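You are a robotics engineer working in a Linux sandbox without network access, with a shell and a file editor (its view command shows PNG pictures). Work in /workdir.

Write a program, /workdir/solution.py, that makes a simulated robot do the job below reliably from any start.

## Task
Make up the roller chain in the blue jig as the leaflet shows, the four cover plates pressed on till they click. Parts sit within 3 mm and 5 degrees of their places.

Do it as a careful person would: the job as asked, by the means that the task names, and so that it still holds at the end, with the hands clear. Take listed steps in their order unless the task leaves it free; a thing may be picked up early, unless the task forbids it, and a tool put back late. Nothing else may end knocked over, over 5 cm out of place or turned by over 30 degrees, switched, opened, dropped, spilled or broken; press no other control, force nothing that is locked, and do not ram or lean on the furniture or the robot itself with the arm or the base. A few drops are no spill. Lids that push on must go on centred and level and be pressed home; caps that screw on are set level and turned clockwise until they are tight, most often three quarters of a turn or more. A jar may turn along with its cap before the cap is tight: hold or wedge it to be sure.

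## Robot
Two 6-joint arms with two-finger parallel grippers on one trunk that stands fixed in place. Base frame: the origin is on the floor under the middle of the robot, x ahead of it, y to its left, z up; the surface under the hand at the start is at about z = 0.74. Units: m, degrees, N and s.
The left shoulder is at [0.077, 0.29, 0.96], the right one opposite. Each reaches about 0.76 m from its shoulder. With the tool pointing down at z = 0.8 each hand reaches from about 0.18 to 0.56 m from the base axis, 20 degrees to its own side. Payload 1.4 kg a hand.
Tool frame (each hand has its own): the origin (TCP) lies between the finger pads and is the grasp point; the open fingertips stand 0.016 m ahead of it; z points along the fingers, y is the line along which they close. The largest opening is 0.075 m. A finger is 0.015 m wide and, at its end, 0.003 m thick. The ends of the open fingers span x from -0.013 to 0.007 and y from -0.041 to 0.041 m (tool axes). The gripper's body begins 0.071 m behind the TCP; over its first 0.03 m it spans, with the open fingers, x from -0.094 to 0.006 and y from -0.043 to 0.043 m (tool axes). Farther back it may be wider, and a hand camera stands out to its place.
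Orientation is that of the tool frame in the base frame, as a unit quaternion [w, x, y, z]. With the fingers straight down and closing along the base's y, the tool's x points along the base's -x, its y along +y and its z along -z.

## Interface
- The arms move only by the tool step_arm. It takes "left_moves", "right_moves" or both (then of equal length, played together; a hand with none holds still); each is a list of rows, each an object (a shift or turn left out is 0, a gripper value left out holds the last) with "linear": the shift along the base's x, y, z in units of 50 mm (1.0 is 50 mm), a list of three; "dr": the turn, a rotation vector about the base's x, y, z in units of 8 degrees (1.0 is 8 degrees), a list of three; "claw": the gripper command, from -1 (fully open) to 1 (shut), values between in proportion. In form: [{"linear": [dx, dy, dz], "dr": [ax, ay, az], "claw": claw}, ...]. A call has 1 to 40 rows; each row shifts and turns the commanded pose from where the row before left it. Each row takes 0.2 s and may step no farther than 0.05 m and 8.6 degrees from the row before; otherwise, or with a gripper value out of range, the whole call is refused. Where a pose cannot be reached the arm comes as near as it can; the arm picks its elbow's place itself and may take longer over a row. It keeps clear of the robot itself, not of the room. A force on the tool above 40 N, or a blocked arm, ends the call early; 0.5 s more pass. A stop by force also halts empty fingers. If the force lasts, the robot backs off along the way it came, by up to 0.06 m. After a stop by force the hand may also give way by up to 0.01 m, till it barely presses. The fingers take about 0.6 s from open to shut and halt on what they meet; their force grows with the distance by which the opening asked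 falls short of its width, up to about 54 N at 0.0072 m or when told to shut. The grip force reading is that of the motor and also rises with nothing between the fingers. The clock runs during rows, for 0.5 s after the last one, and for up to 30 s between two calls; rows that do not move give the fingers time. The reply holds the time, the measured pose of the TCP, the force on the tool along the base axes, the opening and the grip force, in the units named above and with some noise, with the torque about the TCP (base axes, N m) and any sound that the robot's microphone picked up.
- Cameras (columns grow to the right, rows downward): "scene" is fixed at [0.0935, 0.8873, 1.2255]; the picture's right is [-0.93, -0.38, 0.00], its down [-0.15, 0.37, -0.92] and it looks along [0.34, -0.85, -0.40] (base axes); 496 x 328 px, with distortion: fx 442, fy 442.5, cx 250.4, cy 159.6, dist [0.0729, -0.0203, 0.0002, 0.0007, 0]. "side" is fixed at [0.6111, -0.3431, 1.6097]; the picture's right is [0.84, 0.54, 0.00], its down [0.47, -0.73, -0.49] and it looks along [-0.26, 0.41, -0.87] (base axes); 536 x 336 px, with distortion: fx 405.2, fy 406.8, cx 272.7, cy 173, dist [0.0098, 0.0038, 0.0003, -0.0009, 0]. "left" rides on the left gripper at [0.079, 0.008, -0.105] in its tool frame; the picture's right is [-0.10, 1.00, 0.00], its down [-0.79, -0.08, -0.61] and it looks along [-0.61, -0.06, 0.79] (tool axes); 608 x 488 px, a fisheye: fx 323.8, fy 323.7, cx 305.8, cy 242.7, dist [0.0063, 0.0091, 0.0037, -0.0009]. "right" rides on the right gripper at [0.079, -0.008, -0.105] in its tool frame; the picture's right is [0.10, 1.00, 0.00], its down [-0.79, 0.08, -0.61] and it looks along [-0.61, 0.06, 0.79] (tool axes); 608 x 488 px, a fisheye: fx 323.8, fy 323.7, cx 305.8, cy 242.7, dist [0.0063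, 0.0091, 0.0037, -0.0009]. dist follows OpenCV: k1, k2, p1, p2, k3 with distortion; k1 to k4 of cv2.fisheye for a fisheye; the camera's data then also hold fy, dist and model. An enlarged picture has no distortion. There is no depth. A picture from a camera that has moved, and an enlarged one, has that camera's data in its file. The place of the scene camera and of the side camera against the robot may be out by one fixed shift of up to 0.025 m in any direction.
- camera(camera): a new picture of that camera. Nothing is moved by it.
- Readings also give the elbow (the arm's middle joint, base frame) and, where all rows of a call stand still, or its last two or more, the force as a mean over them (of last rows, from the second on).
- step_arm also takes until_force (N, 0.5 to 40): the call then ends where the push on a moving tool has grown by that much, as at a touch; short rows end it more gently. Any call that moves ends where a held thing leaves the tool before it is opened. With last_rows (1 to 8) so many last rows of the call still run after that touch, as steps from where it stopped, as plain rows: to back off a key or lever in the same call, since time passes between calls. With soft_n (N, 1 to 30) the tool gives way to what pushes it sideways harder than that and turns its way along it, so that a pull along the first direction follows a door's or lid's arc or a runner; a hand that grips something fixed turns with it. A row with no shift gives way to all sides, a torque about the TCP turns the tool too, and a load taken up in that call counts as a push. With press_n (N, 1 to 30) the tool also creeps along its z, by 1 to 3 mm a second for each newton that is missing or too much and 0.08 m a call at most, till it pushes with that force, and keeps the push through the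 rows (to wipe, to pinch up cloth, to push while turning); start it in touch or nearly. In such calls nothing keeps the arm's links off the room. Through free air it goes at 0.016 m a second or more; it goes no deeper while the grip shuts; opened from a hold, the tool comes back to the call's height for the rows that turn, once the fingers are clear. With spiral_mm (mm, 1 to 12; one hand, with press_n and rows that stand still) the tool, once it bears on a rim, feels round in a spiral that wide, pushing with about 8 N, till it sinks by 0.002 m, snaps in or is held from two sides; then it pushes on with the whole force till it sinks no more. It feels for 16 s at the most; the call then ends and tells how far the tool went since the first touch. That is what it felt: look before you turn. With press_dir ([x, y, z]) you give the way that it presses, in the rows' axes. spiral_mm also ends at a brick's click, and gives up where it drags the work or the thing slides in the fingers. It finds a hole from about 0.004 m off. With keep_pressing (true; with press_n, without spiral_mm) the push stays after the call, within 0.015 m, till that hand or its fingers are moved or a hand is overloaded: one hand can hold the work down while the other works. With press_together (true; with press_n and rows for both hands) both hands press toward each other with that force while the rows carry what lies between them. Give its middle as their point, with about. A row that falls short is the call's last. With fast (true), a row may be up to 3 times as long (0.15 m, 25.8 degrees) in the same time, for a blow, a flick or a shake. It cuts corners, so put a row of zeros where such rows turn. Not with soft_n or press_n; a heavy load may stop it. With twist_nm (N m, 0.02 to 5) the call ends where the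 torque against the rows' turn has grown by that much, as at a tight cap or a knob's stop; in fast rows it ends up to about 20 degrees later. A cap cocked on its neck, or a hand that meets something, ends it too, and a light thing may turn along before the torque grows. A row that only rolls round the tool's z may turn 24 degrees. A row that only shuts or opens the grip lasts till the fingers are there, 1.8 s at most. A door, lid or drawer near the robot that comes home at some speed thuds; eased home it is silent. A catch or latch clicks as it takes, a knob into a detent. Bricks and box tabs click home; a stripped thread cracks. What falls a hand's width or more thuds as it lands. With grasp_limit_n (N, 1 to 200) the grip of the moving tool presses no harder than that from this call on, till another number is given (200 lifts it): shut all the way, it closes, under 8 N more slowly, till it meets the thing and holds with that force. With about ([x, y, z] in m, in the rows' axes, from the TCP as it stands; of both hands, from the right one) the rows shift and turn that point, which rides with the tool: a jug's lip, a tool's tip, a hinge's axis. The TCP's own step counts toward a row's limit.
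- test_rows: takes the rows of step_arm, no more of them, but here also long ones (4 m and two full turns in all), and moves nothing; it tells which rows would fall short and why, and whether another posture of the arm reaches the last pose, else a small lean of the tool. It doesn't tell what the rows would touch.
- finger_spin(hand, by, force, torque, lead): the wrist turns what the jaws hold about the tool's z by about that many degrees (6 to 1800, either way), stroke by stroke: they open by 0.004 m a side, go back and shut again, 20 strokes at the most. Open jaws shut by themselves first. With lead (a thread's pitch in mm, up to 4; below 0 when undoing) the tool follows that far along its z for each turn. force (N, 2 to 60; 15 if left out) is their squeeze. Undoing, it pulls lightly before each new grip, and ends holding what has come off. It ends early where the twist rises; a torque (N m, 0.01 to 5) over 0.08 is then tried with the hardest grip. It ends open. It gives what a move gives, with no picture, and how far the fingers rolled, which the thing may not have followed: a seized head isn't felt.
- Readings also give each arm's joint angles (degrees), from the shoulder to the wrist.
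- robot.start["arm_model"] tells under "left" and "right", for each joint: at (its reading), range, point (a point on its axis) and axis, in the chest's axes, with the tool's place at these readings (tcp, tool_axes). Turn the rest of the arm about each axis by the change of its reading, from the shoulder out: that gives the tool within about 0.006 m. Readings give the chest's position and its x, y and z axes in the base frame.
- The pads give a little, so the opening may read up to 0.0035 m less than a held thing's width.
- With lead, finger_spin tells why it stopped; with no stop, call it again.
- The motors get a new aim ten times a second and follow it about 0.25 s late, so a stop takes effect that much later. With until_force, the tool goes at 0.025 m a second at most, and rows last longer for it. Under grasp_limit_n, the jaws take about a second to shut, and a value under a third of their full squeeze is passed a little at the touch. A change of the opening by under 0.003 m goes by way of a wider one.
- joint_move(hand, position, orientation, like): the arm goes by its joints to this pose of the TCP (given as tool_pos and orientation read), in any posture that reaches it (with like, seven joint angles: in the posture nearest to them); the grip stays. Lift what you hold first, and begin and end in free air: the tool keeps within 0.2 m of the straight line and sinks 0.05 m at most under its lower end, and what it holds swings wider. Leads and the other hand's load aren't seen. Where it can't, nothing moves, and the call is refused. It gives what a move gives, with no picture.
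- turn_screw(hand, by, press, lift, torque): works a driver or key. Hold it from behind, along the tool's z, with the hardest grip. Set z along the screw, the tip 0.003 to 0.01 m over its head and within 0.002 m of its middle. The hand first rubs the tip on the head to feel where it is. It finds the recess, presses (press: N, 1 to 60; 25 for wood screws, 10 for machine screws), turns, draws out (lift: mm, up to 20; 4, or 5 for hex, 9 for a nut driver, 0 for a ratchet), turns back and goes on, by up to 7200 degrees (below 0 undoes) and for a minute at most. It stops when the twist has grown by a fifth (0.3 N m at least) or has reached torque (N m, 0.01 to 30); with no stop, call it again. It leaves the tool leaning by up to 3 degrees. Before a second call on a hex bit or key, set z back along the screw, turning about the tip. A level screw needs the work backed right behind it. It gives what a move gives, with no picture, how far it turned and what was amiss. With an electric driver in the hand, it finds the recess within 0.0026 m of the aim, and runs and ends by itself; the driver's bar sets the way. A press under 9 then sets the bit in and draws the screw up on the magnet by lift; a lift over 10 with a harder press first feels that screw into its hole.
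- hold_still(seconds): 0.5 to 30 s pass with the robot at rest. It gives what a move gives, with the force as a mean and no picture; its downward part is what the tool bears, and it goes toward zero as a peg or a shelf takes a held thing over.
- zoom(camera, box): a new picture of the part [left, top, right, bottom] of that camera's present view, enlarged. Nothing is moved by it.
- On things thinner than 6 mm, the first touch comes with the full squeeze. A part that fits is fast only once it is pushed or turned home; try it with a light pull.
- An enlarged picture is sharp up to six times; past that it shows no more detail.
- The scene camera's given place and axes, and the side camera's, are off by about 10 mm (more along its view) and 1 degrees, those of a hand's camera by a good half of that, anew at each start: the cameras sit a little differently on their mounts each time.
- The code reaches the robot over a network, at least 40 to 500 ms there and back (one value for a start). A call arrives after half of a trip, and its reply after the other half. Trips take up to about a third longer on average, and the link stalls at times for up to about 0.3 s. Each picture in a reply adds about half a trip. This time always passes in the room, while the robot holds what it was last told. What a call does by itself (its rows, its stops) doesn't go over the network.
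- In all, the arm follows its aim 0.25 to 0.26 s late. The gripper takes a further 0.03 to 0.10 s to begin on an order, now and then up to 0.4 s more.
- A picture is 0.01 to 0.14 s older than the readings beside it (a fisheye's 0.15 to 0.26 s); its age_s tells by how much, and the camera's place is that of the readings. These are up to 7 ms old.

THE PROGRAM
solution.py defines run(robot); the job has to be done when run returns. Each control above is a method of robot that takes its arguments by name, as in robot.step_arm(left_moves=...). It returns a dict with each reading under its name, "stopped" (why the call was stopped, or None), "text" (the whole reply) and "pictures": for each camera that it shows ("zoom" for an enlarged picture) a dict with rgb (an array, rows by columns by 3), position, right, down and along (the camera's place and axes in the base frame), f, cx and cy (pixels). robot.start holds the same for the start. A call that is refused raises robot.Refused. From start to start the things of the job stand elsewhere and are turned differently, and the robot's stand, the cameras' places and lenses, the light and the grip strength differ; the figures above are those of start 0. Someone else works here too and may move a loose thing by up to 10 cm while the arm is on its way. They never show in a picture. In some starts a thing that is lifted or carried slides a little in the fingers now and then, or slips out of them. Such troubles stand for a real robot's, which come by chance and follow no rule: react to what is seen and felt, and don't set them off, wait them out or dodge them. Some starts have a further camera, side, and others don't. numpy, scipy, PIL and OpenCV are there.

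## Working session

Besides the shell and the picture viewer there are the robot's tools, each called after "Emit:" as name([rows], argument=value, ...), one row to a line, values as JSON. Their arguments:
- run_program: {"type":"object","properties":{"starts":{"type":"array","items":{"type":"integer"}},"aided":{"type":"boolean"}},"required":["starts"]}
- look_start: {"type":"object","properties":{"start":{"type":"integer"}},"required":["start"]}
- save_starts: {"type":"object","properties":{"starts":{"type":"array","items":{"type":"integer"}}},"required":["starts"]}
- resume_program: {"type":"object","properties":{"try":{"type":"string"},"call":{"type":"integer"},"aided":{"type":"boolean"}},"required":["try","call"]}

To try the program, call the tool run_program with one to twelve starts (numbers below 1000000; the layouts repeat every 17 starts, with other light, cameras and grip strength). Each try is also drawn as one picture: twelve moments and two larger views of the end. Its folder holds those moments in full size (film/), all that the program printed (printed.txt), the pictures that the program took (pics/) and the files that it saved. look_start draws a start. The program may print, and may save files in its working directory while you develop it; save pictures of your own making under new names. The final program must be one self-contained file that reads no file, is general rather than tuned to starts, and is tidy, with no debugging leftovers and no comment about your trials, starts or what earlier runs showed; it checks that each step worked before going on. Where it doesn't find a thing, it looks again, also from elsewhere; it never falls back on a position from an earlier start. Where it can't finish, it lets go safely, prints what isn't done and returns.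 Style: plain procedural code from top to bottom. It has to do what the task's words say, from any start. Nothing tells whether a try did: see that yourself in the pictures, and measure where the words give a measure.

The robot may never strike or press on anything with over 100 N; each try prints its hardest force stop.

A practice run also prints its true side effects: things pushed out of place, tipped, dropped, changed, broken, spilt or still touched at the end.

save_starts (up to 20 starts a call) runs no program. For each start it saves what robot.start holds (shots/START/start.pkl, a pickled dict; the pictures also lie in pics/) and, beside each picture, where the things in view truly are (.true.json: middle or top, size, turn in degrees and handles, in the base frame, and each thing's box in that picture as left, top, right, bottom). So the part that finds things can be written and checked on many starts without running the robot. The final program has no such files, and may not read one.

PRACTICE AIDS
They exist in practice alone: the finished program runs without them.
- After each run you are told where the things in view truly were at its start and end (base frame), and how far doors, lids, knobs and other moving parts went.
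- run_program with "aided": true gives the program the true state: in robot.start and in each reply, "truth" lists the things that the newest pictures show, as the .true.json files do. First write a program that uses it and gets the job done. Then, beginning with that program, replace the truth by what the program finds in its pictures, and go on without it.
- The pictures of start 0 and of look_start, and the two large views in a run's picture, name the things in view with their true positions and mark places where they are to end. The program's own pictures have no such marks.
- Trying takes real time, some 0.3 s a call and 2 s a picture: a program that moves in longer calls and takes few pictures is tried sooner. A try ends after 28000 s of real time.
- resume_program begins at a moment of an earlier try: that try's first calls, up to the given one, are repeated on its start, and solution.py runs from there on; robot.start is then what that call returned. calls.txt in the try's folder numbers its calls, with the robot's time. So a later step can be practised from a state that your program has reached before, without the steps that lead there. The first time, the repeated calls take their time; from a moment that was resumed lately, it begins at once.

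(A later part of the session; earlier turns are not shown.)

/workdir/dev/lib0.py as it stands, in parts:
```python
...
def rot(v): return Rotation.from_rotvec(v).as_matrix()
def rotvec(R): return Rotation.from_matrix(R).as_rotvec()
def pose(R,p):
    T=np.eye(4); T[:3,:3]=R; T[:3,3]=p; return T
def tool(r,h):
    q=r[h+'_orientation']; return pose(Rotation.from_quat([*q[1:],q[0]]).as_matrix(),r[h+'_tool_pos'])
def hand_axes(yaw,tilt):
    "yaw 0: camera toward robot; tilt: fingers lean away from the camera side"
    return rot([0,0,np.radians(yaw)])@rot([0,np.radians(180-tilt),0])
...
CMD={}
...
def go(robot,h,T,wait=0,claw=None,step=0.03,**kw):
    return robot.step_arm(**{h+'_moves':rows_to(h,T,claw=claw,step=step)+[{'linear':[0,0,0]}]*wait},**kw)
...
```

```bash
cd /workdir; cat >> dev/lib0.py <<'E'
FISH=dict(f=323.8,fy=323.7,cx=305.8,cy=242.7,dist=[0.0063,0.0091,0.0037,-0.0009],model='fisheye')
def cam_pose(p): return pose(np.array([p['right'],p['down'],p['along']]).T,p['position'])
def app(T,P): return np.asarray(P)@T[:3,:3].T+T[:3,3]
inv=np.linalg.inv
def pixels(p,c):
    c=np.asarray(c,float); x,y,z=c[...,0],c[...,1],c[...,2]
    if p.get('model')=='fisheye':
        r=np.hypot(x,y)+1e-12; t=np.arctan2(r,z); k=p['dist']; t2=t*t
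        s=t*(1+t2*(k[0]+t2*(k[1]+t2*(k[2]+t2*k[3]))))/r
    else:
        z=np.maximum(z,1e-3); s=1/z
        if 'dist' in p:
            r2=np.minimum((x*x+y*y)/z/z,1.5); s=s*(1+p['dist'][0]*r2+p['dist'][1]*r2*r2)
    return np.stack([p['f']*x*s+p['cx'],p.get('fy',p['f'])*y*s+p['cy']],-1)
E
cat > dev/e3.py <<'E'
def run(robot):
    S=robot.start; LOG=[]
    MOUNT={h:inv(tool(S,h))@cam_pose(S['pictures'][h]) for h in ('left','right')}
    for h in ('left','right'): CMD[h]=tool(S,h)
    def zoom(h,r,P,half,name,cam=None):
        if cam: uv=pixels(S['pictures'][cam],app(inv(cam_pose(S['pictures'][cam])),P))
        else: uv=pixels(FISH,app(inv(tool(r,h)@MOUNT[h]),P))
        try: z=robot.zoom(camera=cam or h,box=[float(v) for v in (uv[0]-half,uv[1]-half,uv[0]+half,uv[1]+half)])
        except robot.Refused as e: print(name,e); return
        LOG.append(dict(name=name,h=h,r={k:v for k,v in r.items() if k!='pictures'},p=z['pictures']['zoom']))
    def full(h,r,name):
        z=robot.camera(camera=h); LOG.append(dict(name=name,h=h,r={k:v for k,v in r.items() if k!='pictures'},p=z['pictures'][h]))
    go(robot,'right',pose(hand_axes(0,0),[0.3,-0.35,0.93]))
    h='left'
    r=go(robot,h,pose(hand_axes(0,10),[0.47,0.16,0.85]),wait=2); full(h,r,'a')
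    zoom(h,r,[0.535,0.16,0.748],90,'jigend')
    zoom(h,r,[0.449,0.265,0.755],60,'roller')
    r=go(robot,h,pose(hand_axes(0,25),[0.535,0.16,0.81]),wait=2); full(h,r,'b')
    zoom(h,r,[0.535,0.16,0.748],90,'jigend2')
    r=go(robot,h,pose(hand_axes(0,25),[0.48,0.05,0.84]),wait=2)
    r=go(robot,h,pose(hand_axes(10,25),[0.461,0.048,0.815]),wait=2); full(h,r,'c')
    zoom(h,r,[0.461,0.048,0.76],75,'pin')
    zoom(h,r,[0.461,0.048,0.815],150,'fingers')
    for c in (0,0.6,1):
        r=go(robot,h,CMD[h],claw=c,wait=4); print(c,r['left_gripper_width']); zoom(h,r,[0.461,0.048,0.815],120,'fingers%g'%c)
    r=go(robot,h,pose(hand_axes(0,25),[0.449,0.265,0.85]),claw=-1)
    r=go(robot,h,pose(hand_axes(14,0),[0.449,0.265,0.80]),wait=2); full(h,r,'d')
    zoom(h,r,[0.449,0.265,0.755],75,'roller2')
    r=go(robot,h,pose(hand_axes(0,0),[0.4,0.2,0.9]),wait=2)
    zoom(h,r,[0.42,0.2,0.96],50,'gripper',cam='scene')
    r=go(robot,h,pose(hand_axes(-60,0),[0.4,0.2,0.9]),wait=2)
    zoom(h,r,[0.42,0.2,0.96],50,'gripper2',cam='scene')
    r=go(robot,h,pose(hand_axes(0,0),[0.3,0.35,0.9]),wait=2)
    h='right'
    r=go(robot,h,pose(hand_axes(10,0),[0.427,-0.179,0.80]),wait=2); full(h,r,'e')
    zoom(h,r,[0.427,-0.179,0.757],75,'plate')
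    r=go(robot,h,pose(hand_axes(10,30),[0.427,-0.179,0.80]),wait=2); full(h,r,'f')
    zoom(h,r,[0.427,-0.179,0.757],75,'plate2')
    r=go(robot,h,pose(hand_axes(0,25),[0.535,-0.04,0.85]),wait=2)
    r=go(robot,h,pose(hand_axes(0,25),[0.535,-0.04,0.81]),wait=2); full(h,r,'g')
    zoom(h,r,[0.535,-0.04,0.748],90,'jigend3')
    pickle.dump(LOG,open('log.pkl','wb'))
E
cat dev/lib0.py dev/e3.py > solution.py
```

```text
(no output)
```

Emit:
run_program(starts=[2,19])

```text
start 2: the program ran to its end; ended at 40 s after 38 calls; force stops 0; side effects: none; picture: runs/006_start2/film.png
truly, at the start (base frame, m): pin link middle [0.461, 0.048, 0.76], turned 100.0 degrees; pin link middle [0.384, 0.357, 0.76], turned 55.0 degrees; pin link middle [0.628, 0.318, 0.76], turned 173.0 degrees; pin link middle [0.526, 0.279, 0.76], turned -65.0 degrees; roller link middle [0.534, 0.367, 0.754], turned -90.0 degrees; roller link middle [0.596, 0.149, 0.754], turned -81.0 degrees; roller link middle [0.431, -0.029, 0.754], turned 17.0 degrees; roller link middle [0.449, 0.265, 0.754], turned 104.0 degrees; roller link middle [0.597, -0.031, 0.754], turned 159.0 degrees; cover plate middle [0.427, -0.179, 0.757], turned -77.0 degrees; cover plate middle [0.484, -0.168, 0.757], turned -82.0 degrees; cover plate middle [0.541, -0.157, 0.757], turned -78.0 degrees; cover plate middle [0.598, -0.147, 0.757], turned -76.0 degrees; cover plate rest middle [0.512, -0.163, 0.747], turned 11.0 degrees; small thread die middle [0.44, 0.46, 0.745], turned -102.0 degrees; largest thread die middle [0.535, 0.455, 0.749], turned -80.0 degrees
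truly, at the end (base frame, m): pin link middle [0.461, 0.048, 0.76], turned 100.0 degrees; pin link middle [0.384, 0.357, 0.76], turned 55.0 degrees; pin link middle [0.628, 0.318, 0.76], turned 173.0 degrees; pin link middle [0.526, 0.279, 0.76], turned -65.0 degrees; roller link middle [0.534, 0.367, 0.754], turned -90.0 degrees; roller link middle [0.596, 0.149, 0.754], turned -81.0 degrees; roller link middle [0.431, -0.029, 0.754], turned 17.0 degrees; roller link middle [0.449, 0.265, 0.754], turned 104.0 degrees; roller link middle [0.597, -0.031, 0.754], turned 159.0 degrees; cover plate middle [0.427, -0.179, 0.757], turned -77.0 degrees; cover plate middle [0.484, -0.168, 0.757], turned -82.0 degrees; cover plate middle [0.541, -0.157, 0.757], turned -78.0 degrees; cover plate middle [0.598, -0.147, 0.757], turned -76.0 degrees; cover plate rest middle [0.512, -0.163, 0.747], turned 11.0 degrees; leaflet middle [0.724, 0.06, 0.887], turned -90.0 degrees; small thread die middle [0.44, 0.46, 0.745], turned -102.0 degrees
0 0.0378
0.6 0.015
1 0.0

start 19: the program ran to its end; ended at 55 s after 38 calls; force stops 0; side effects: none; picture: runs/006_start19/film.png
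truly, at the start (base frame, m): pin link middle [0.461, 0.048, 0.76], turned 100.0 degrees; pin link middle [0.384, 0.357, 0.76], turned 55.0 degrees; pin link middle [0.628, 0.318, 0.76], turned 173.0 degrees; pin link middle [0.526, 0.279, 0.76], turned -65.0 degrees; roller link middle [0.534, 0.367, 0.754], turned -90.0 degrees; roller link middle [0.596, 0.149, 0.754], turned -81.0 degrees; roller link middle [0.431, -0.029, 0.754], turned 17.0 degrees; roller link middle [0.449, 0.265, 0.754], turned 104.0 degrees; roller link middle [0.597, -0.031, 0.754], turned 159.0 degrees; cover plate middle [0.427, -0.179, 0.757], turned -77.0 degrees; cover plate middle [0.484, -0.168, 0.757], turned -82.0 degrees; cover plate middle [0.541, -0.157, 0.757], turned -78.0 degrees; cover plate middle [0.598, -0.147, 0.757], turned -76.0 degrees; small thread die middle [0.44, 0.46, 0.745], turned -102.0 degrees; cover plate rest middle [0.512, -0.163, 0.747], turned 11.0 degrees; leaflet middle [0.724, 0.06, 0.887], turned -90.0 degrees
truly, at the end (base frame, m): pin link middle [0.461, 0.048, 0.76], turned 100.0 degrees; pin link middle [0.384, 0.357, 0.76], turned 55.0 degrees; pin link middle [0.628, 0.318, 0.76], turned 173.0 degrees; pin link middle [0.526, 0.279, 0.76], turned -65.0 degrees; roller link middle [0.534, 0.367, 0.754], turned -90.0 degrees; roller link middle [0.596, 0.149, 0.754], turned -81.0 degrees; roller link middle [0.431, -0.029, 0.754], turned 17.0 degrees; roller link middle [0.449, 0.265, 0.754], turned 104.0 degrees; roller link middle [0.597, -0.031, 0.754], turned 159.0 degrees; cover plate middle [0.427, -0.179, 0.757], turned -77.0 degrees; cover plate middle [0.484, -0.168, 0.757], turned -82.0 degrees; cover plate middle [0.541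, -0.157, 0.757], turned -78.0 degrees; cover plate middle [0.598, -0.147, 0.757], turned -76.0 degrees; cover plate rest middle [0.512, -0.163, 0.747], turned 11.0 degrees; leaflet middle [0.724, 0.06, 0.887], turned -90.0 degrees; small thread die middle [0.44, 0.46, 0.745], turned -102.0 degrees
0 0.038
0.6 0.0151
1 0.0
```

```bash
cd /workdir; ls runs/$(ls runs | tail -1); ls
```

```text
calls.txt
film
film.png
log.pkl
pics
printed.txt
solution.py
dev
pics
runs
shots
solution.py
start0
```

```bash
cd /workdir; cat > dev/show.py <<'E'
import pickle,sys,cv2,numpy as np
def sheet(ims,path,cols=3,size=608,names=None):
    out=[]
    for i,im in enumerate(ims):
        s=size/max(im.shape[:2]); im=cv2.resize(im,None,fx=s,fy=s,interpolation=cv2.INTER_AREA if s<1 else cv2.INTER_CUBIC) if s!=1 else im
        c=np.zeros((size,size,3),np.uint8); c[:im.shape[0],:im.shape[1]]=im[:size,:size,::-1]
        if names: cv2.putText(c,str(names[i]),(5,20),0,.6,(0,0,255),2)
        out.append(c)
    while len(out)%cols: out.append(out[0]*0)
    cv2.imwrite(path,np.vstack([np.hstack(out[i:i+cols]) for i in range(0,len(out),cols)]),[cv2.IMWRITE_JPEG_QUALITY,92])
if __name__=='__main__':
    L=pickle.load(open(sys.argv[1],'rb'))
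    names=sys.argv[3].split(',')
    sel=[l for l in L if l['name'] in names]
    sheet([l['p']['rgb'] for l in sel],sys.argv[2],names=[l['name'] for l in sel])
E
python3 dev/show.py runs/006_start2/log.pkl dev/a.jpg jigend,jigend2,jigend3,roller,roller2,pin; python3 dev/show.py runs/006_start2/log.pkl dev/b.jpg fingers,fingers0,fingers0.6,fingers1,gripper,gripper2,plate,plate2,b
```

```text
(no output)
```

View /workdir/dev/a.jpg

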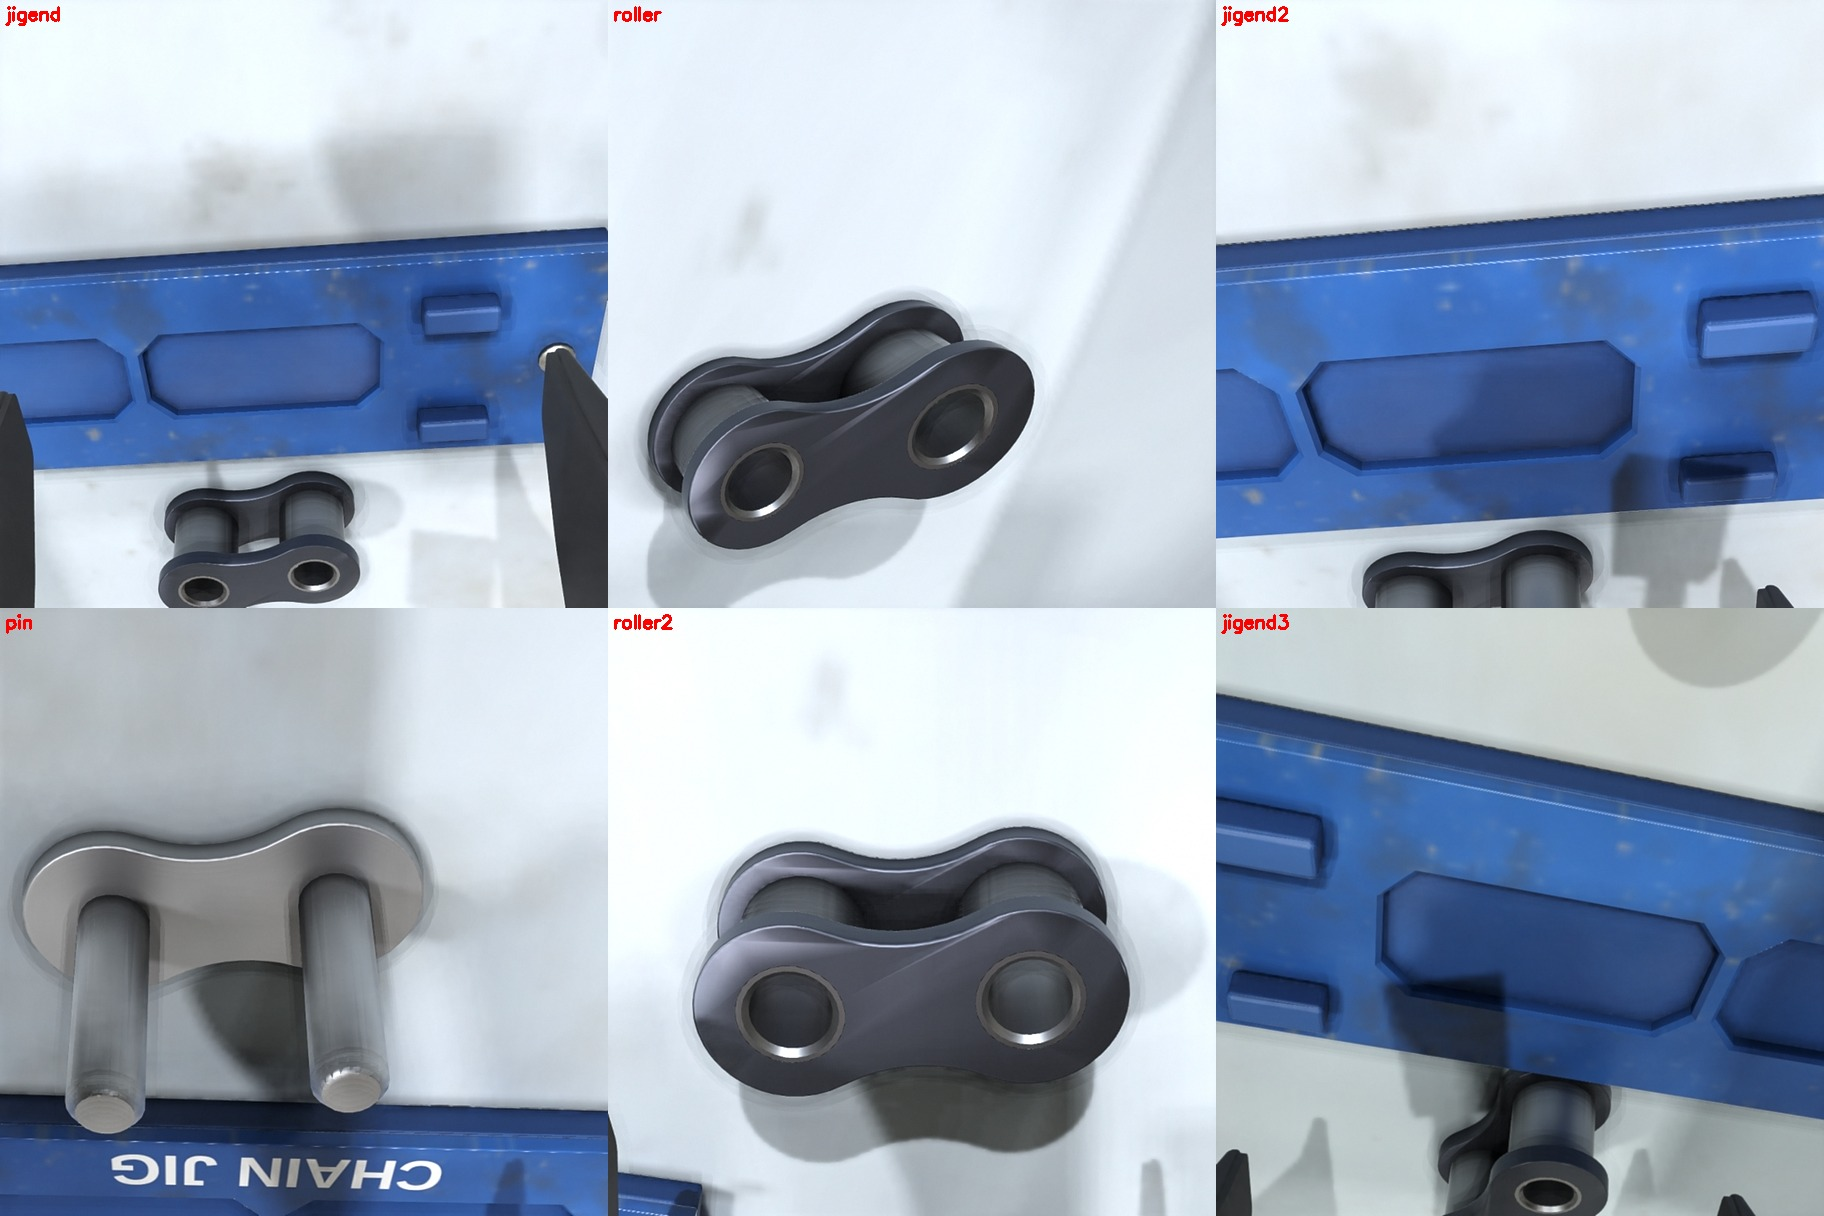

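View /workdir/dev/b.jpg

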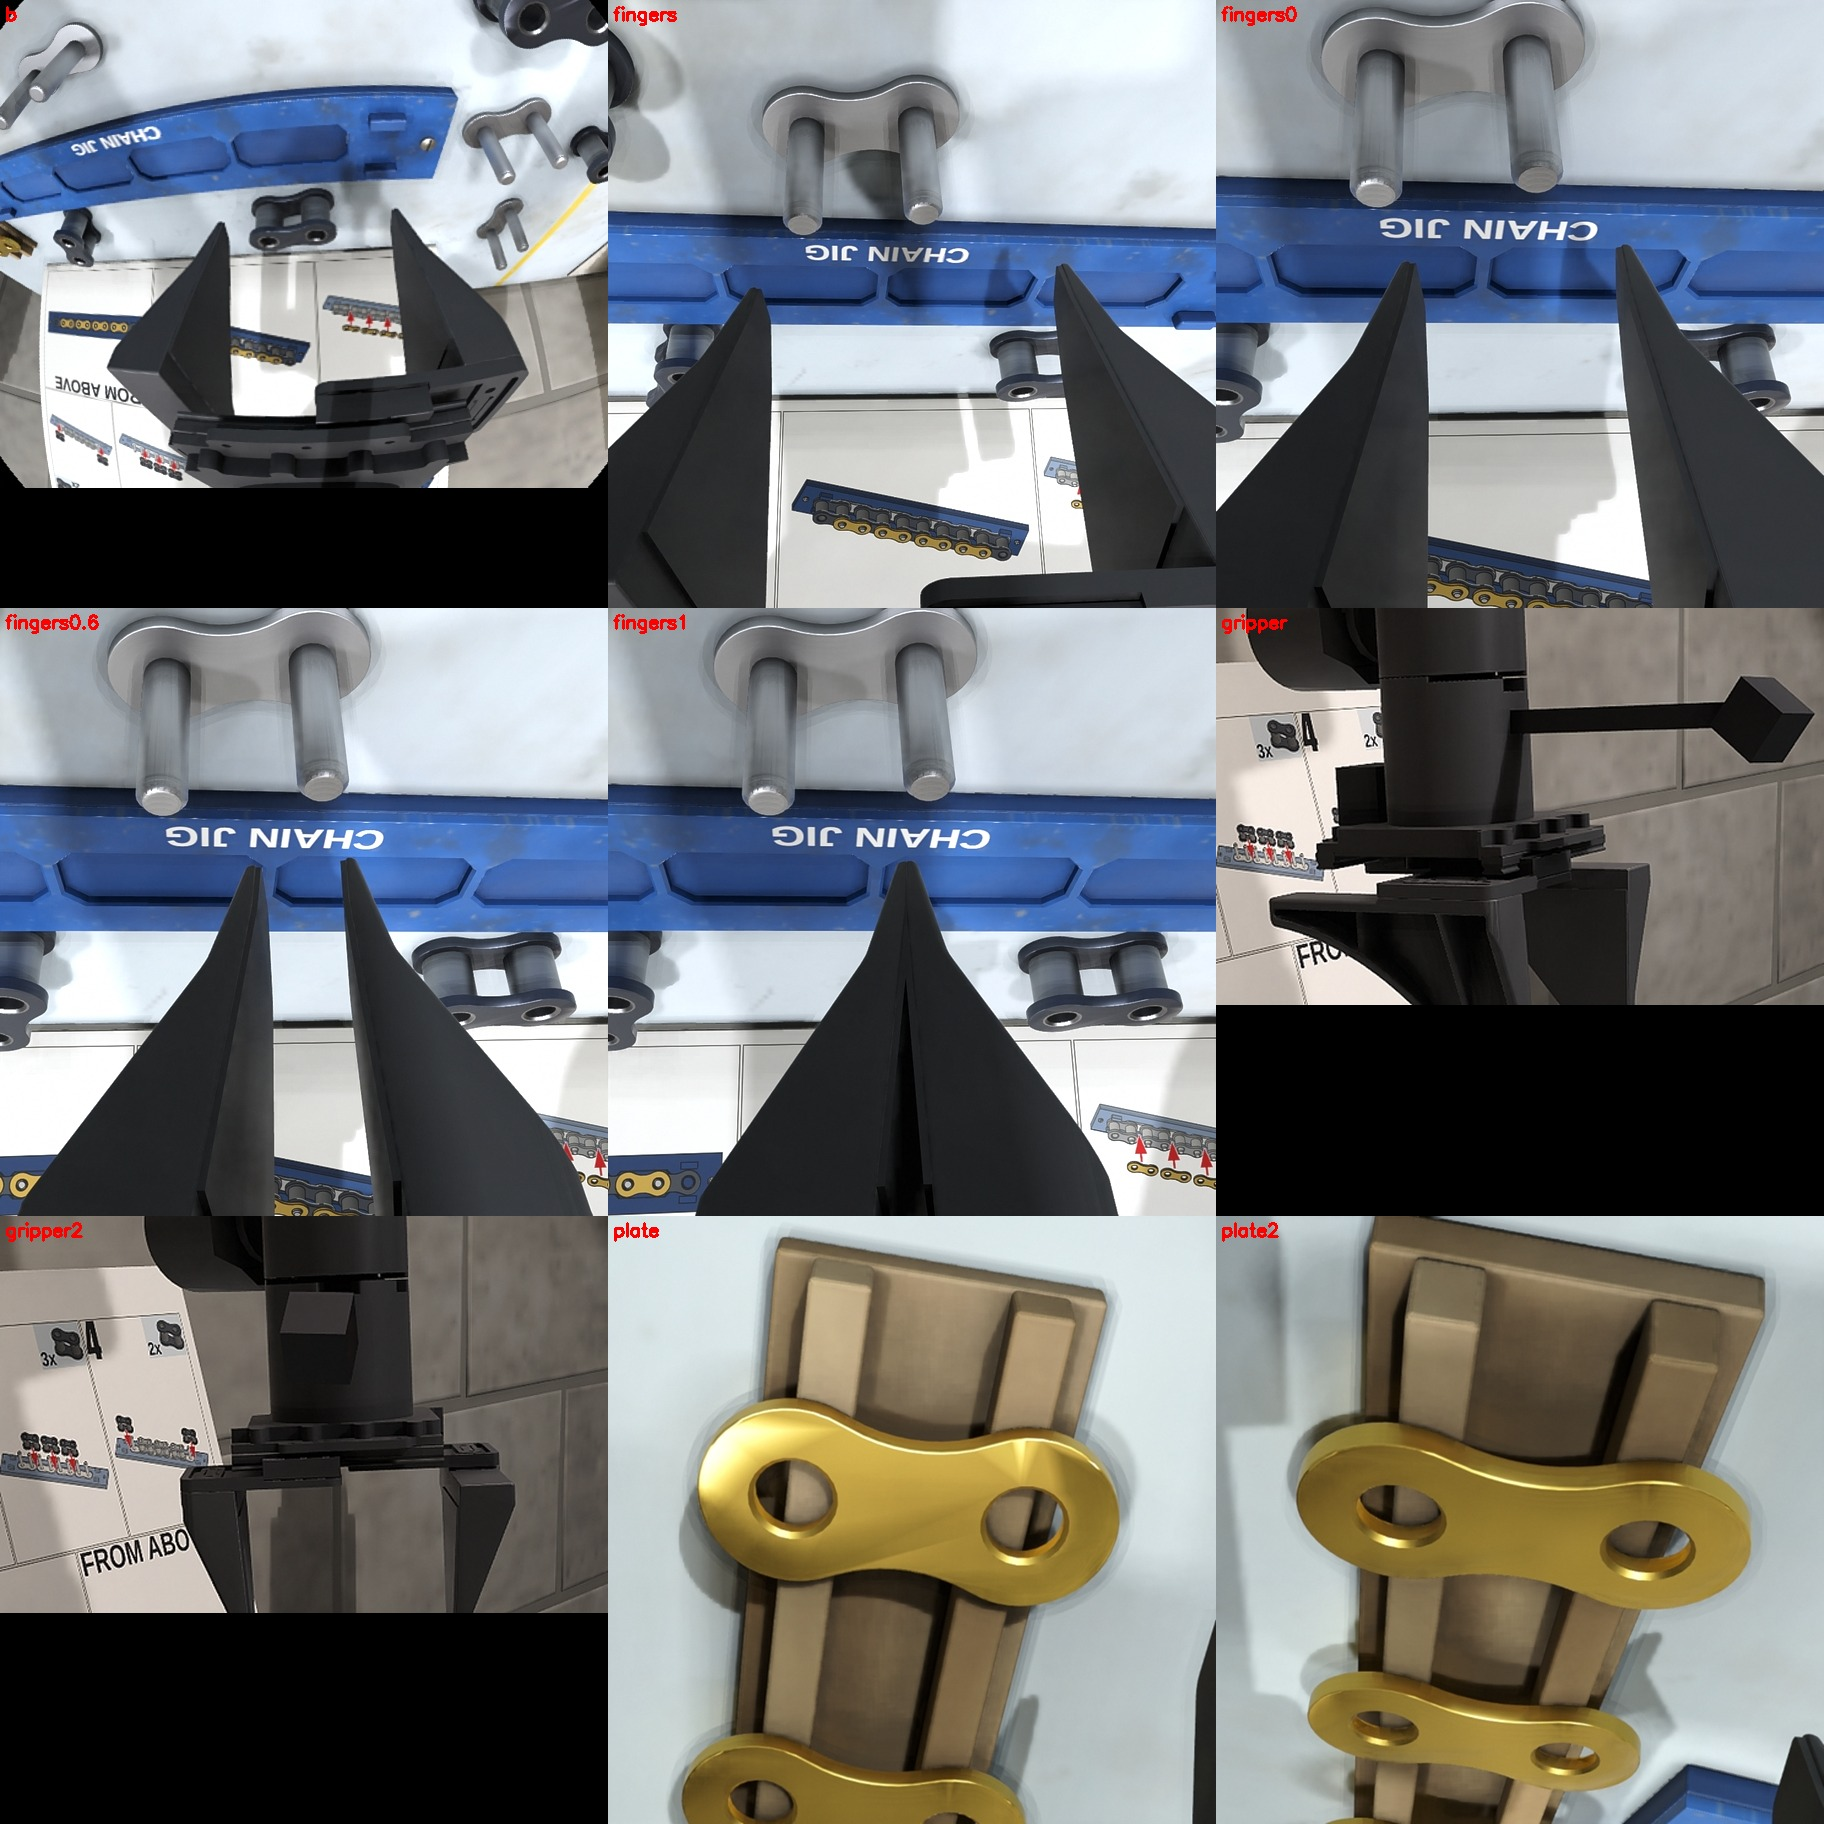

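```bash
cd /workdir; cat > dev/geo.py <<'E'
from lib0 import *
from scipy.optimize import least_squares
from scipy.ndimage import map_coordinates
from show import sheet
L=pickle.load(open('../runs/006_start2/log.pkl','rb')); D={l['name']:l for l in L}
def rectify(p,T,z,xr,yr,res):
    "T: object in camera; rows = x, cols = y (mm)"
    X,Y=np.meshgrid(np.arange(*xr,res),np.arange(*yr,res),indexing='ij')
    uv=pixels(p,app(T,np.stack([X,Y,X*0+z],-1)/1000)).astype(np.float32)
    return cv2.remap(p['rgb'],uv[...,0],uv[...,1],cv2.INTER_CUBIC)
if __name__=='__main__':
    for n,s in (('roller2',2.5),('pin',2.5),('plate',2.5),('jigend2',2.5)):
        cv2.imwrite(f'z_{n}.png',cv2.resize(D[n]['p']['rgb'][:,:,::-1],None,fx=s,fy=s,interpolation=cv2.INTER_CUBIC))
        print(n,{k:v for k,v in D[n]['p'].items() if k!='rgb'})
    a=cv2.resize(D['roller2']['p']['rgb'][200:510,60:560,::-1],None,fx=3,fy=3,interpolation=cv2.INTER_CUBIC)
    a=(255*(a/255.)**0.6).astype(np.uint8)
    b=cv2.resize(D['pin']['p']['rgb'][180:540,0:500,::-1],None,fx=3,fy=3,interpolation=cv2.INTER_CUBIC)
    cv2.imwrite('a.jpg',np.vstack([a,b]))
E
cd dev; python3 geo.py
```

```text
roller2 {'position': array([0.3693, 0.2522, 0.9075]), 'right': array([-0.1432,  0.9897,  0.0044]), 'down': array([0.7783, 0.1099, 0.6182]), 'along': array([ 0.6113,  0.0919, -0.7861]), 'f': 1215.0, 'cx': 297.9, 'cy': 543.2, 'age_s': 0.252}
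pin {'position': array([0.346 , 0.0345, 0.8801]), 'right': array([-0.0859,  0.9955,  0.0405]), 'down': array([0.4655, 0.0041, 0.885 ]), 'along': array([ 0.8809,  0.0949, -0.4637]), 'f': 1131.3, 'cx': 311.2, 'cy': 706.4, 'age_s': 0.263}
plate {'position': array([ 0.3488, -0.2003,  0.9058]), 'right': array([-0.2727,  0.9621,  0.0004]), 'down': array([0.7579, 0.2146, 0.6161]), 'along': array([ 0.5926,  0.1683, -0.7878]), 'f': 1222.7, 'cx': 310.7, 'cy': 519.6, 'age_s': 0.209}
jigend2 {'position': array([0.4187, 0.1647, 0.8763]), 'right': array([0.0869, 0.9956, 0.0364]), 'down': array([ 0.45  , -0.0718,  0.8901]), 'along': array([ 0.8887, -0.061 , -0.4543]), 'f': 894.7, 'cx': 297.6, 'cy': 682.5, 'age_s': 0.246}
```

View /workdir/dev/a.jpg

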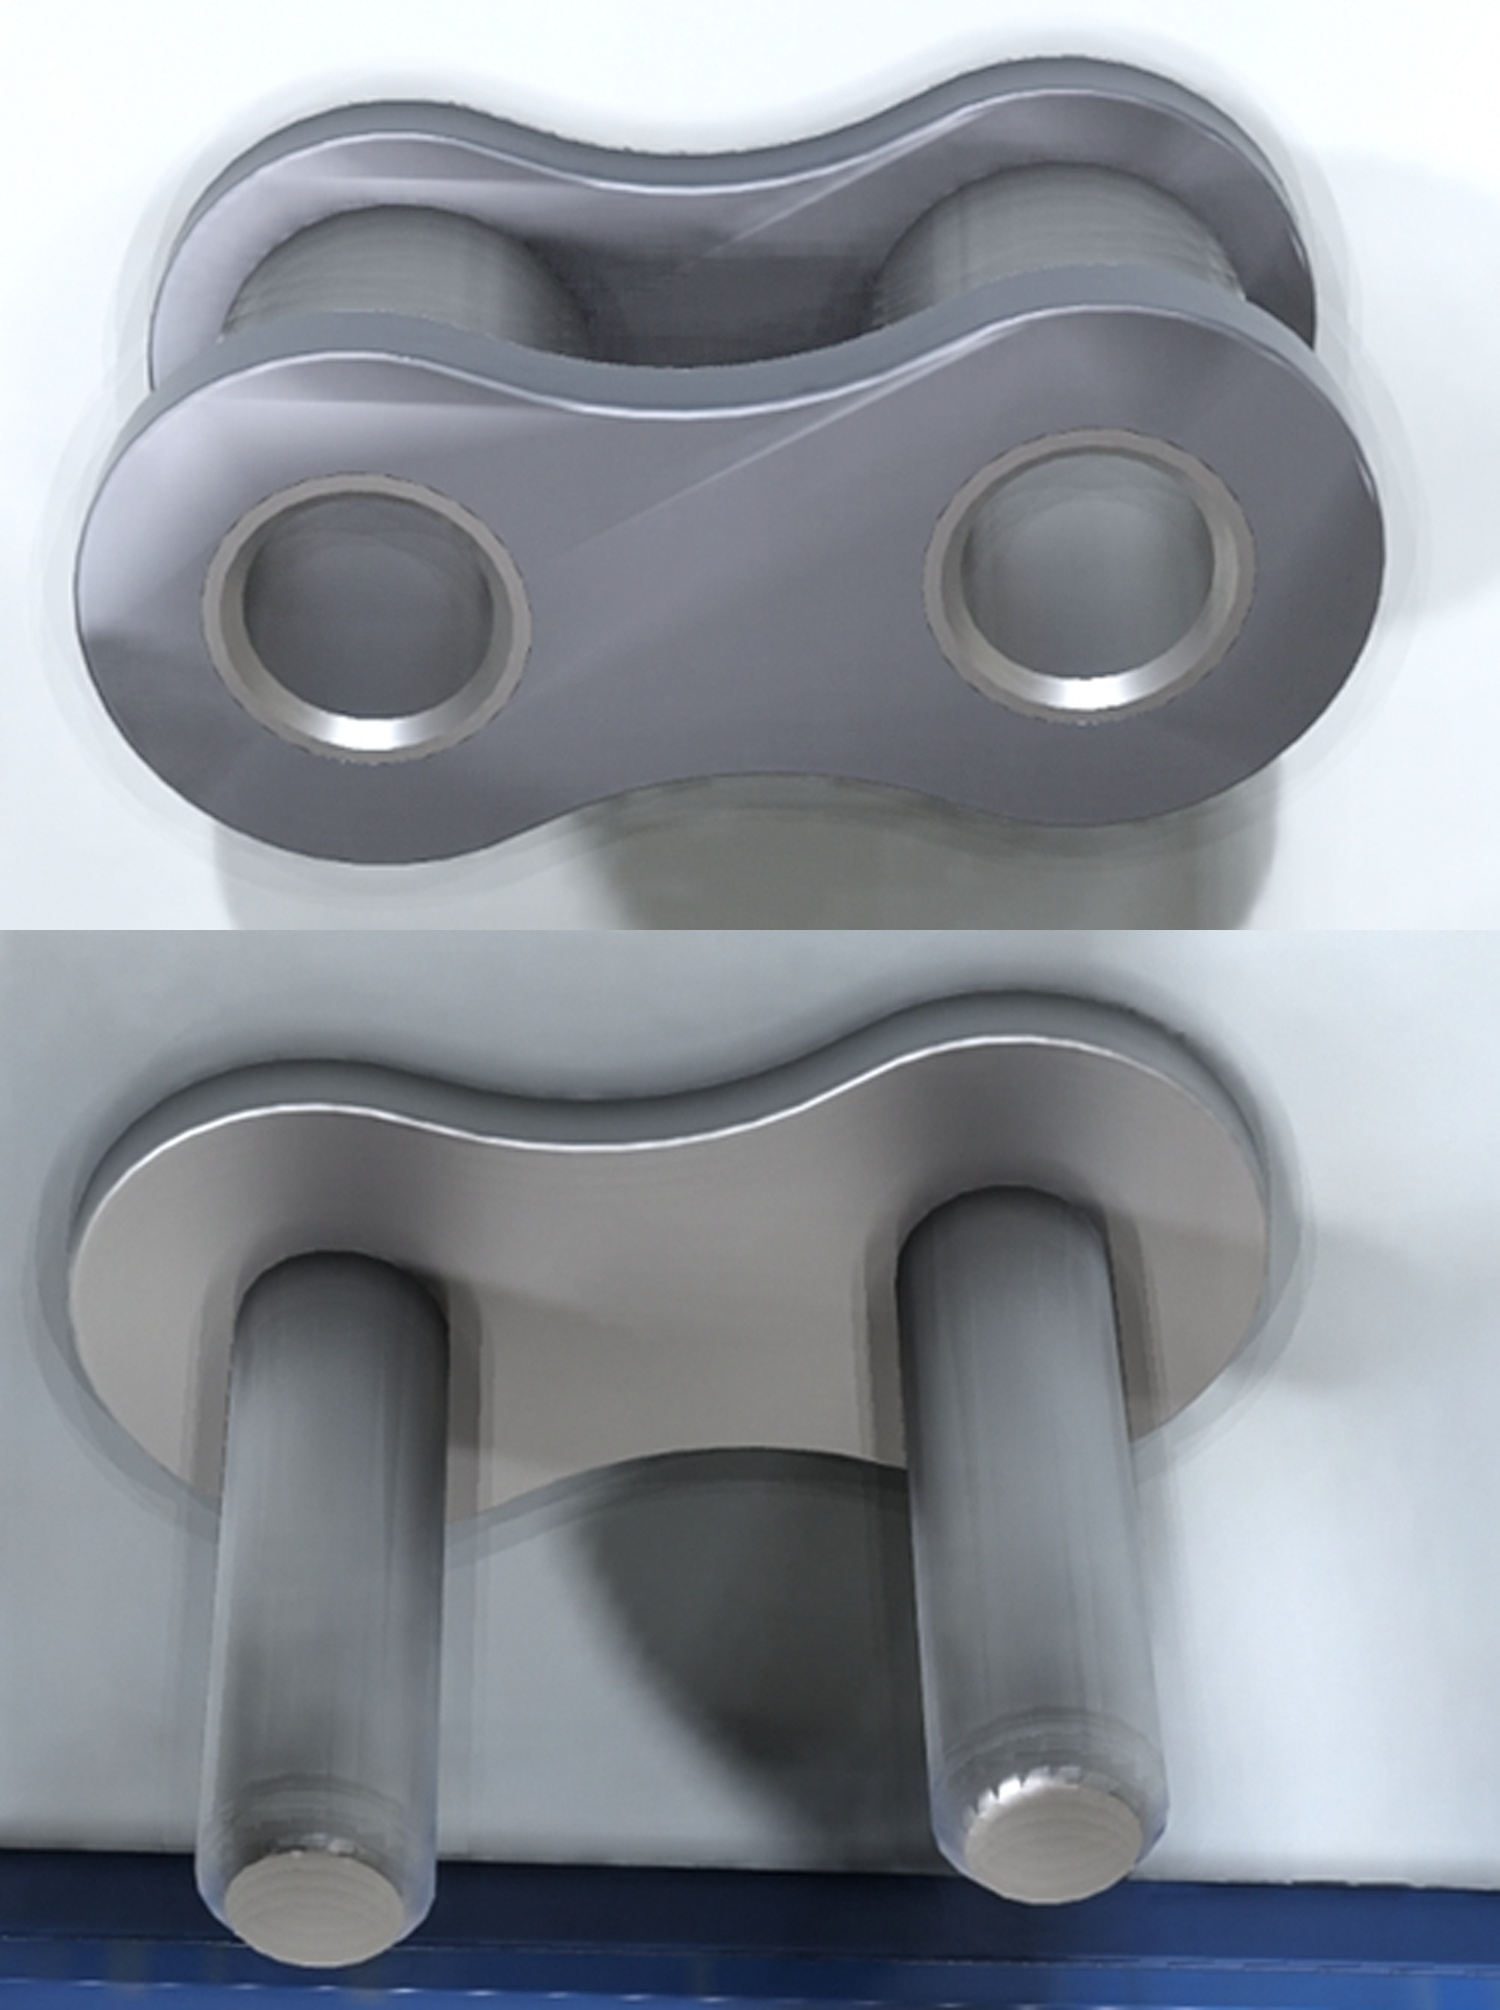

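```bash
cd /workdir; cat > dev/v0.py <<'E'
import numpy as np, cv2, pickle
from scipy.spatial.transform import Rotation
from lib0 import rot,rotvec,pose,app,inv,pixels,hand_axes
from show import sheet
np.set_printoptions(suppress=True,linewidth=200,precision=2)
def tool(r,h):
    q=r[h+'_orientation']; return pose(Rotation.from_quat([*q[1:],q[0]]).as_matrix(),1000*np.array(r[h+'_tool_pos']))
def cam_pose(p): return pose(np.array([p['right'],p['down'],p['along']]).T,1000*p['position'])
def at(x,y,z,yaw=0): return pose(rot([0,0,np.radians(yaw)]),[x,y,z])
def six(T): return np.r_[T[:3,3],np.degrees(rotvec(T[:3,:3]))]
def unit(v): return v/(np.linalg.norm(v,axis=-1,keepdims=True)+1e-12)
def loop(xy,z):
    xy=np.asarray(xy,float); t=unit(np.roll(xy,-1,0)-np.roll(xy,1,0)); n=len(xy)
    return np.c_[xy,np.full(n,z),t,np.zeros(n)]
def ring(y,z,r,n=24):
    a=(np.arange(n)+.5)*2*np.pi/n; return loop(np.c_[r*np.cos(a),y+r*np.sin(a)],z)
def line(a,b,n):
    a,b=np.array(a,float),np.array(b,float); s=(np.arange(n)[:,None]+.5)/n
    return np.c_[a+s*(b-a),np.tile(unit(b-a),(n,1))]
def polygon(xy,z,counts):
    return np.vstack([line([*xy[i],z],[*xy[(i+1)%len(xy)],z],counts[i%len(counts)]) for i in range(len(xy))])
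def eight(z,r=13,waist=9.5,half=16):
    R=(half**2+waist**2-r*r)/(2*(r-waist)); a=np.arctan2(half,waist+R)
    u=np.linspace(0,a,5,endpoint=False)+a/10; v=np.linspace(-a,np.pi/2,17,endpoint=False); v+=(v[1]-v[0])/2
    q=np.r_[np.c_[waist+R-R*np.cos(u),R*np.sin(u)],np.c_[r*np.cos(v),half+r*np.sin(v)]]
    q=np.r_[q,q[::-1]*[-1,1]]
    return loop(np.r_[q,-q],z)
def eight_solid(z0,z1): return [[0,y,r,z0,z1] for y,r in ((-16,13),(-8,10.6),(-3,9.6),(3,9.6),(8,10.6),(16,13))]
def sides(cyl,eye,n=12):
    out=[]
    for y,r,z0,z1 in cyl:
        d=eye[:2]-[0,y]; a=np.arctan2(d[1],d[0]); b=np.arccos(min(1,r/np.hypot(*d)))
        for s in (a-b,a+b): 
            x=[r*np.cos(s),y+r*np.sin(s)]; out.append(line([*x,z0],[*x,z1],n))
    return out
def hidden(P,eye,solids,shrink=0.35):
    if not len(solids): return np.zeros(len(P),bool)
    S=np.array(solids,float); d=(eye-P)[:,None,:]; p=P[:,None,:]
    dz=np.where(np.abs(d[...,2])<1e-6,1e-6,d[...,2])
    ta,tb=(S[:,3]+shrink-p[...,2])/dz,(S[:,4]-shrink-p[...,2])/dz
    lo,hi=np.maximum(np.minimum(ta,tb),0),np.minimum(np.maximum(ta,tb),1)
    c=S[:,:2]-p[...,:2]; t=np.clip((c*d[...,:2]).sum(-1)/((d[...,:2]**2).sum(-1)+1e-9),lo,hi)
    return ((lo<hi)&(np.linalg.norm(c-t[...,None]*d[...,:2],axis=-1)<S[:,2]-shrink)).any(1)
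def feat(p):
    if 'feat' not in p:
        f=np.log(cv2.GaussianBlur(p['rgb'].astype(np.float32),(0,0),0.7)+30)
        p['feat']=f@np.array([[1/3,1,-.5],[1/3,0,1],[1/3,-1,-.5]],np.float32)
    return p['feat']
def peaks(p,uv,nrm,reach):
    s=np.arange(-reach-1,reach+2); tan=nrm[:,::-1]*[1,-1]; f=0
    for k in (-1.5,0,1.5):
        q=(uv[:,None]+s[:,None]*nrm[:,None]+k*tan[:,None]).astype(np.float32)
        f=f+cv2.remap(feat(p),q[...,0],q[...,1],cv2.INTER_LINEAR,borderMode=cv2.BORDER_REPLICATE)/3
    g=np.linalg.norm(f[:,2:]-f[:,:-2],axis=-1)/2
    a,b,c=g[:,:-2],g[:,1:-1],g[:,2:]
    top=(b>=a)&(b>c)
    where=s[2:-2]+np.where(top,.5*(a-c)/np.minimum(a-2*b+c,-1e-9),0)
    return where,np.where(top,b*b/(b*b+0.035**2),0)
def project_edges(p,C,E):
    "C: object in camera"
    c=app(C,E[:,:3]); uv=pixels(p,c); t=unit(pixels(p,c+0.1*E[:,3:6]@C[:3,:3].T)-uv)
    return c,uv,t[:,::-1]*[-1,1]
def inside(p,uv,c,m=4):
    H,W=p['rgb'].shape[:2]; return (c[:,2]>5)&(uv[:,0]>m)&(uv[:,0]<W-1-m)&(uv[:,1]>m)&(uv[:,1]<H-1-m)
def move(x,pivot):
    R=rot(np.radians(x[3:])); return pose(R,pivot+x[:3]-R@pivot)
def fit(p,cam,T0,edges,sigma,pivot=None,widths=(8,6,4,3,2,1.5,1,1),keep=None):
    pivot=T0[:3,3] if pivot is None else pivot; x=np.zeros(6); V=inv(cam); prior=1/np.array(sigma,float)**2
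    for w in widths:
        T=move(x,pivot)@T0; E=edges(app(inv(T),cam[:3,3]))
        c,uv,n=project_edges(p,V@T,E); ok=inside(p,uv,c)
        if keep: ok&=keep(c)
        E,c,uv,n=E[ok],c[ok],uv[ok],n[ok]
        if len(E)<8: return T0,0,None
        where,s=peaks(p,uv,n,int(3*w)+3)
        J=np.stack([((pixels(p,app(V@move(x+d,pivot)@T0,E[:,:3]))-uv)*n).sum(1)/0.01 for d in np.eye(6)*0.01],1)
        dx=np.zeros(6)
        for _ in range(4):
            k=s*np.exp(-.5*((where-(J@dx)[:,None])/w)**2); tot=k.sum(1); wt=tot/(tot+0.15)
            aim=(k*where).sum(1)/(tot+1e-9); H=(J.T*wt)@J/(4*w*w)
            dx=np.linalg.solve(H+np.diag(prior),(J.T*wt)@aim/(4*w*w)-prior*x)
        x=x+dx
    return move(x,pivot)@T0,k.max(1).mean(),dict(E=E,uv=uv,n=n,k=k,where=where,cov=inv(H+np.diag(prior)),x=x)
def draw(p,cam,T,edges,im=None,scale=1,col=(255,0,0)):
    im=cv2.resize(p['rgb'],None,fx=scale,fy=scale,interpolation=cv2.INTER_CUBIC) if im is None else im
    E=edges(app(inv(T),cam[:3,3])); c,uv,n=project_edges(p,inv(cam)@T,E)
    for q in uv[inside(p,uv,c)]: cv2.circle(im,tuple(np.round(((q+.5)*scale-.5)*16).astype(int)),int(14+0*scale),col,-1,cv2.LINE_AA,4)
    return im
def rectify(p,cam,T,z,xr,yr,res):
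    X,Y=np.meshgrid(np.arange(*xr,res),np.arange(*yr,res),indexing='ij')
    uv=pixels(p,app(inv(cam)@T,np.stack([X,Y,X*0+z],-1))).astype(np.float32)
    return cv2.remap(p['rgb'],uv[...,0],uv[...,1],cv2.INTER_CUBIC)
E
cat > dev/t.py <<'E'
from v0 import *
import json
def load(f):
    p=json.load(open(f+'.json')); p={k:np.array(v) if isinstance(v,list) else v for k,v in p.items()}; p['rgb']=cv2.imread(f+'.png')[:,:,::-1].copy(); return p
p=load('../runs/003_start2/pics/007_zoom')
cv2.imwrite('a.jpg',np.vstack([cv2.resize(p['rgb'][220:350,a:a+300,::-1],None,fx=6,fy=6,interpolation=cv2.INTER_CUBIC) for a in (0,300)]))
E
cd dev; python3 t.py
```

```text
(no output)
```

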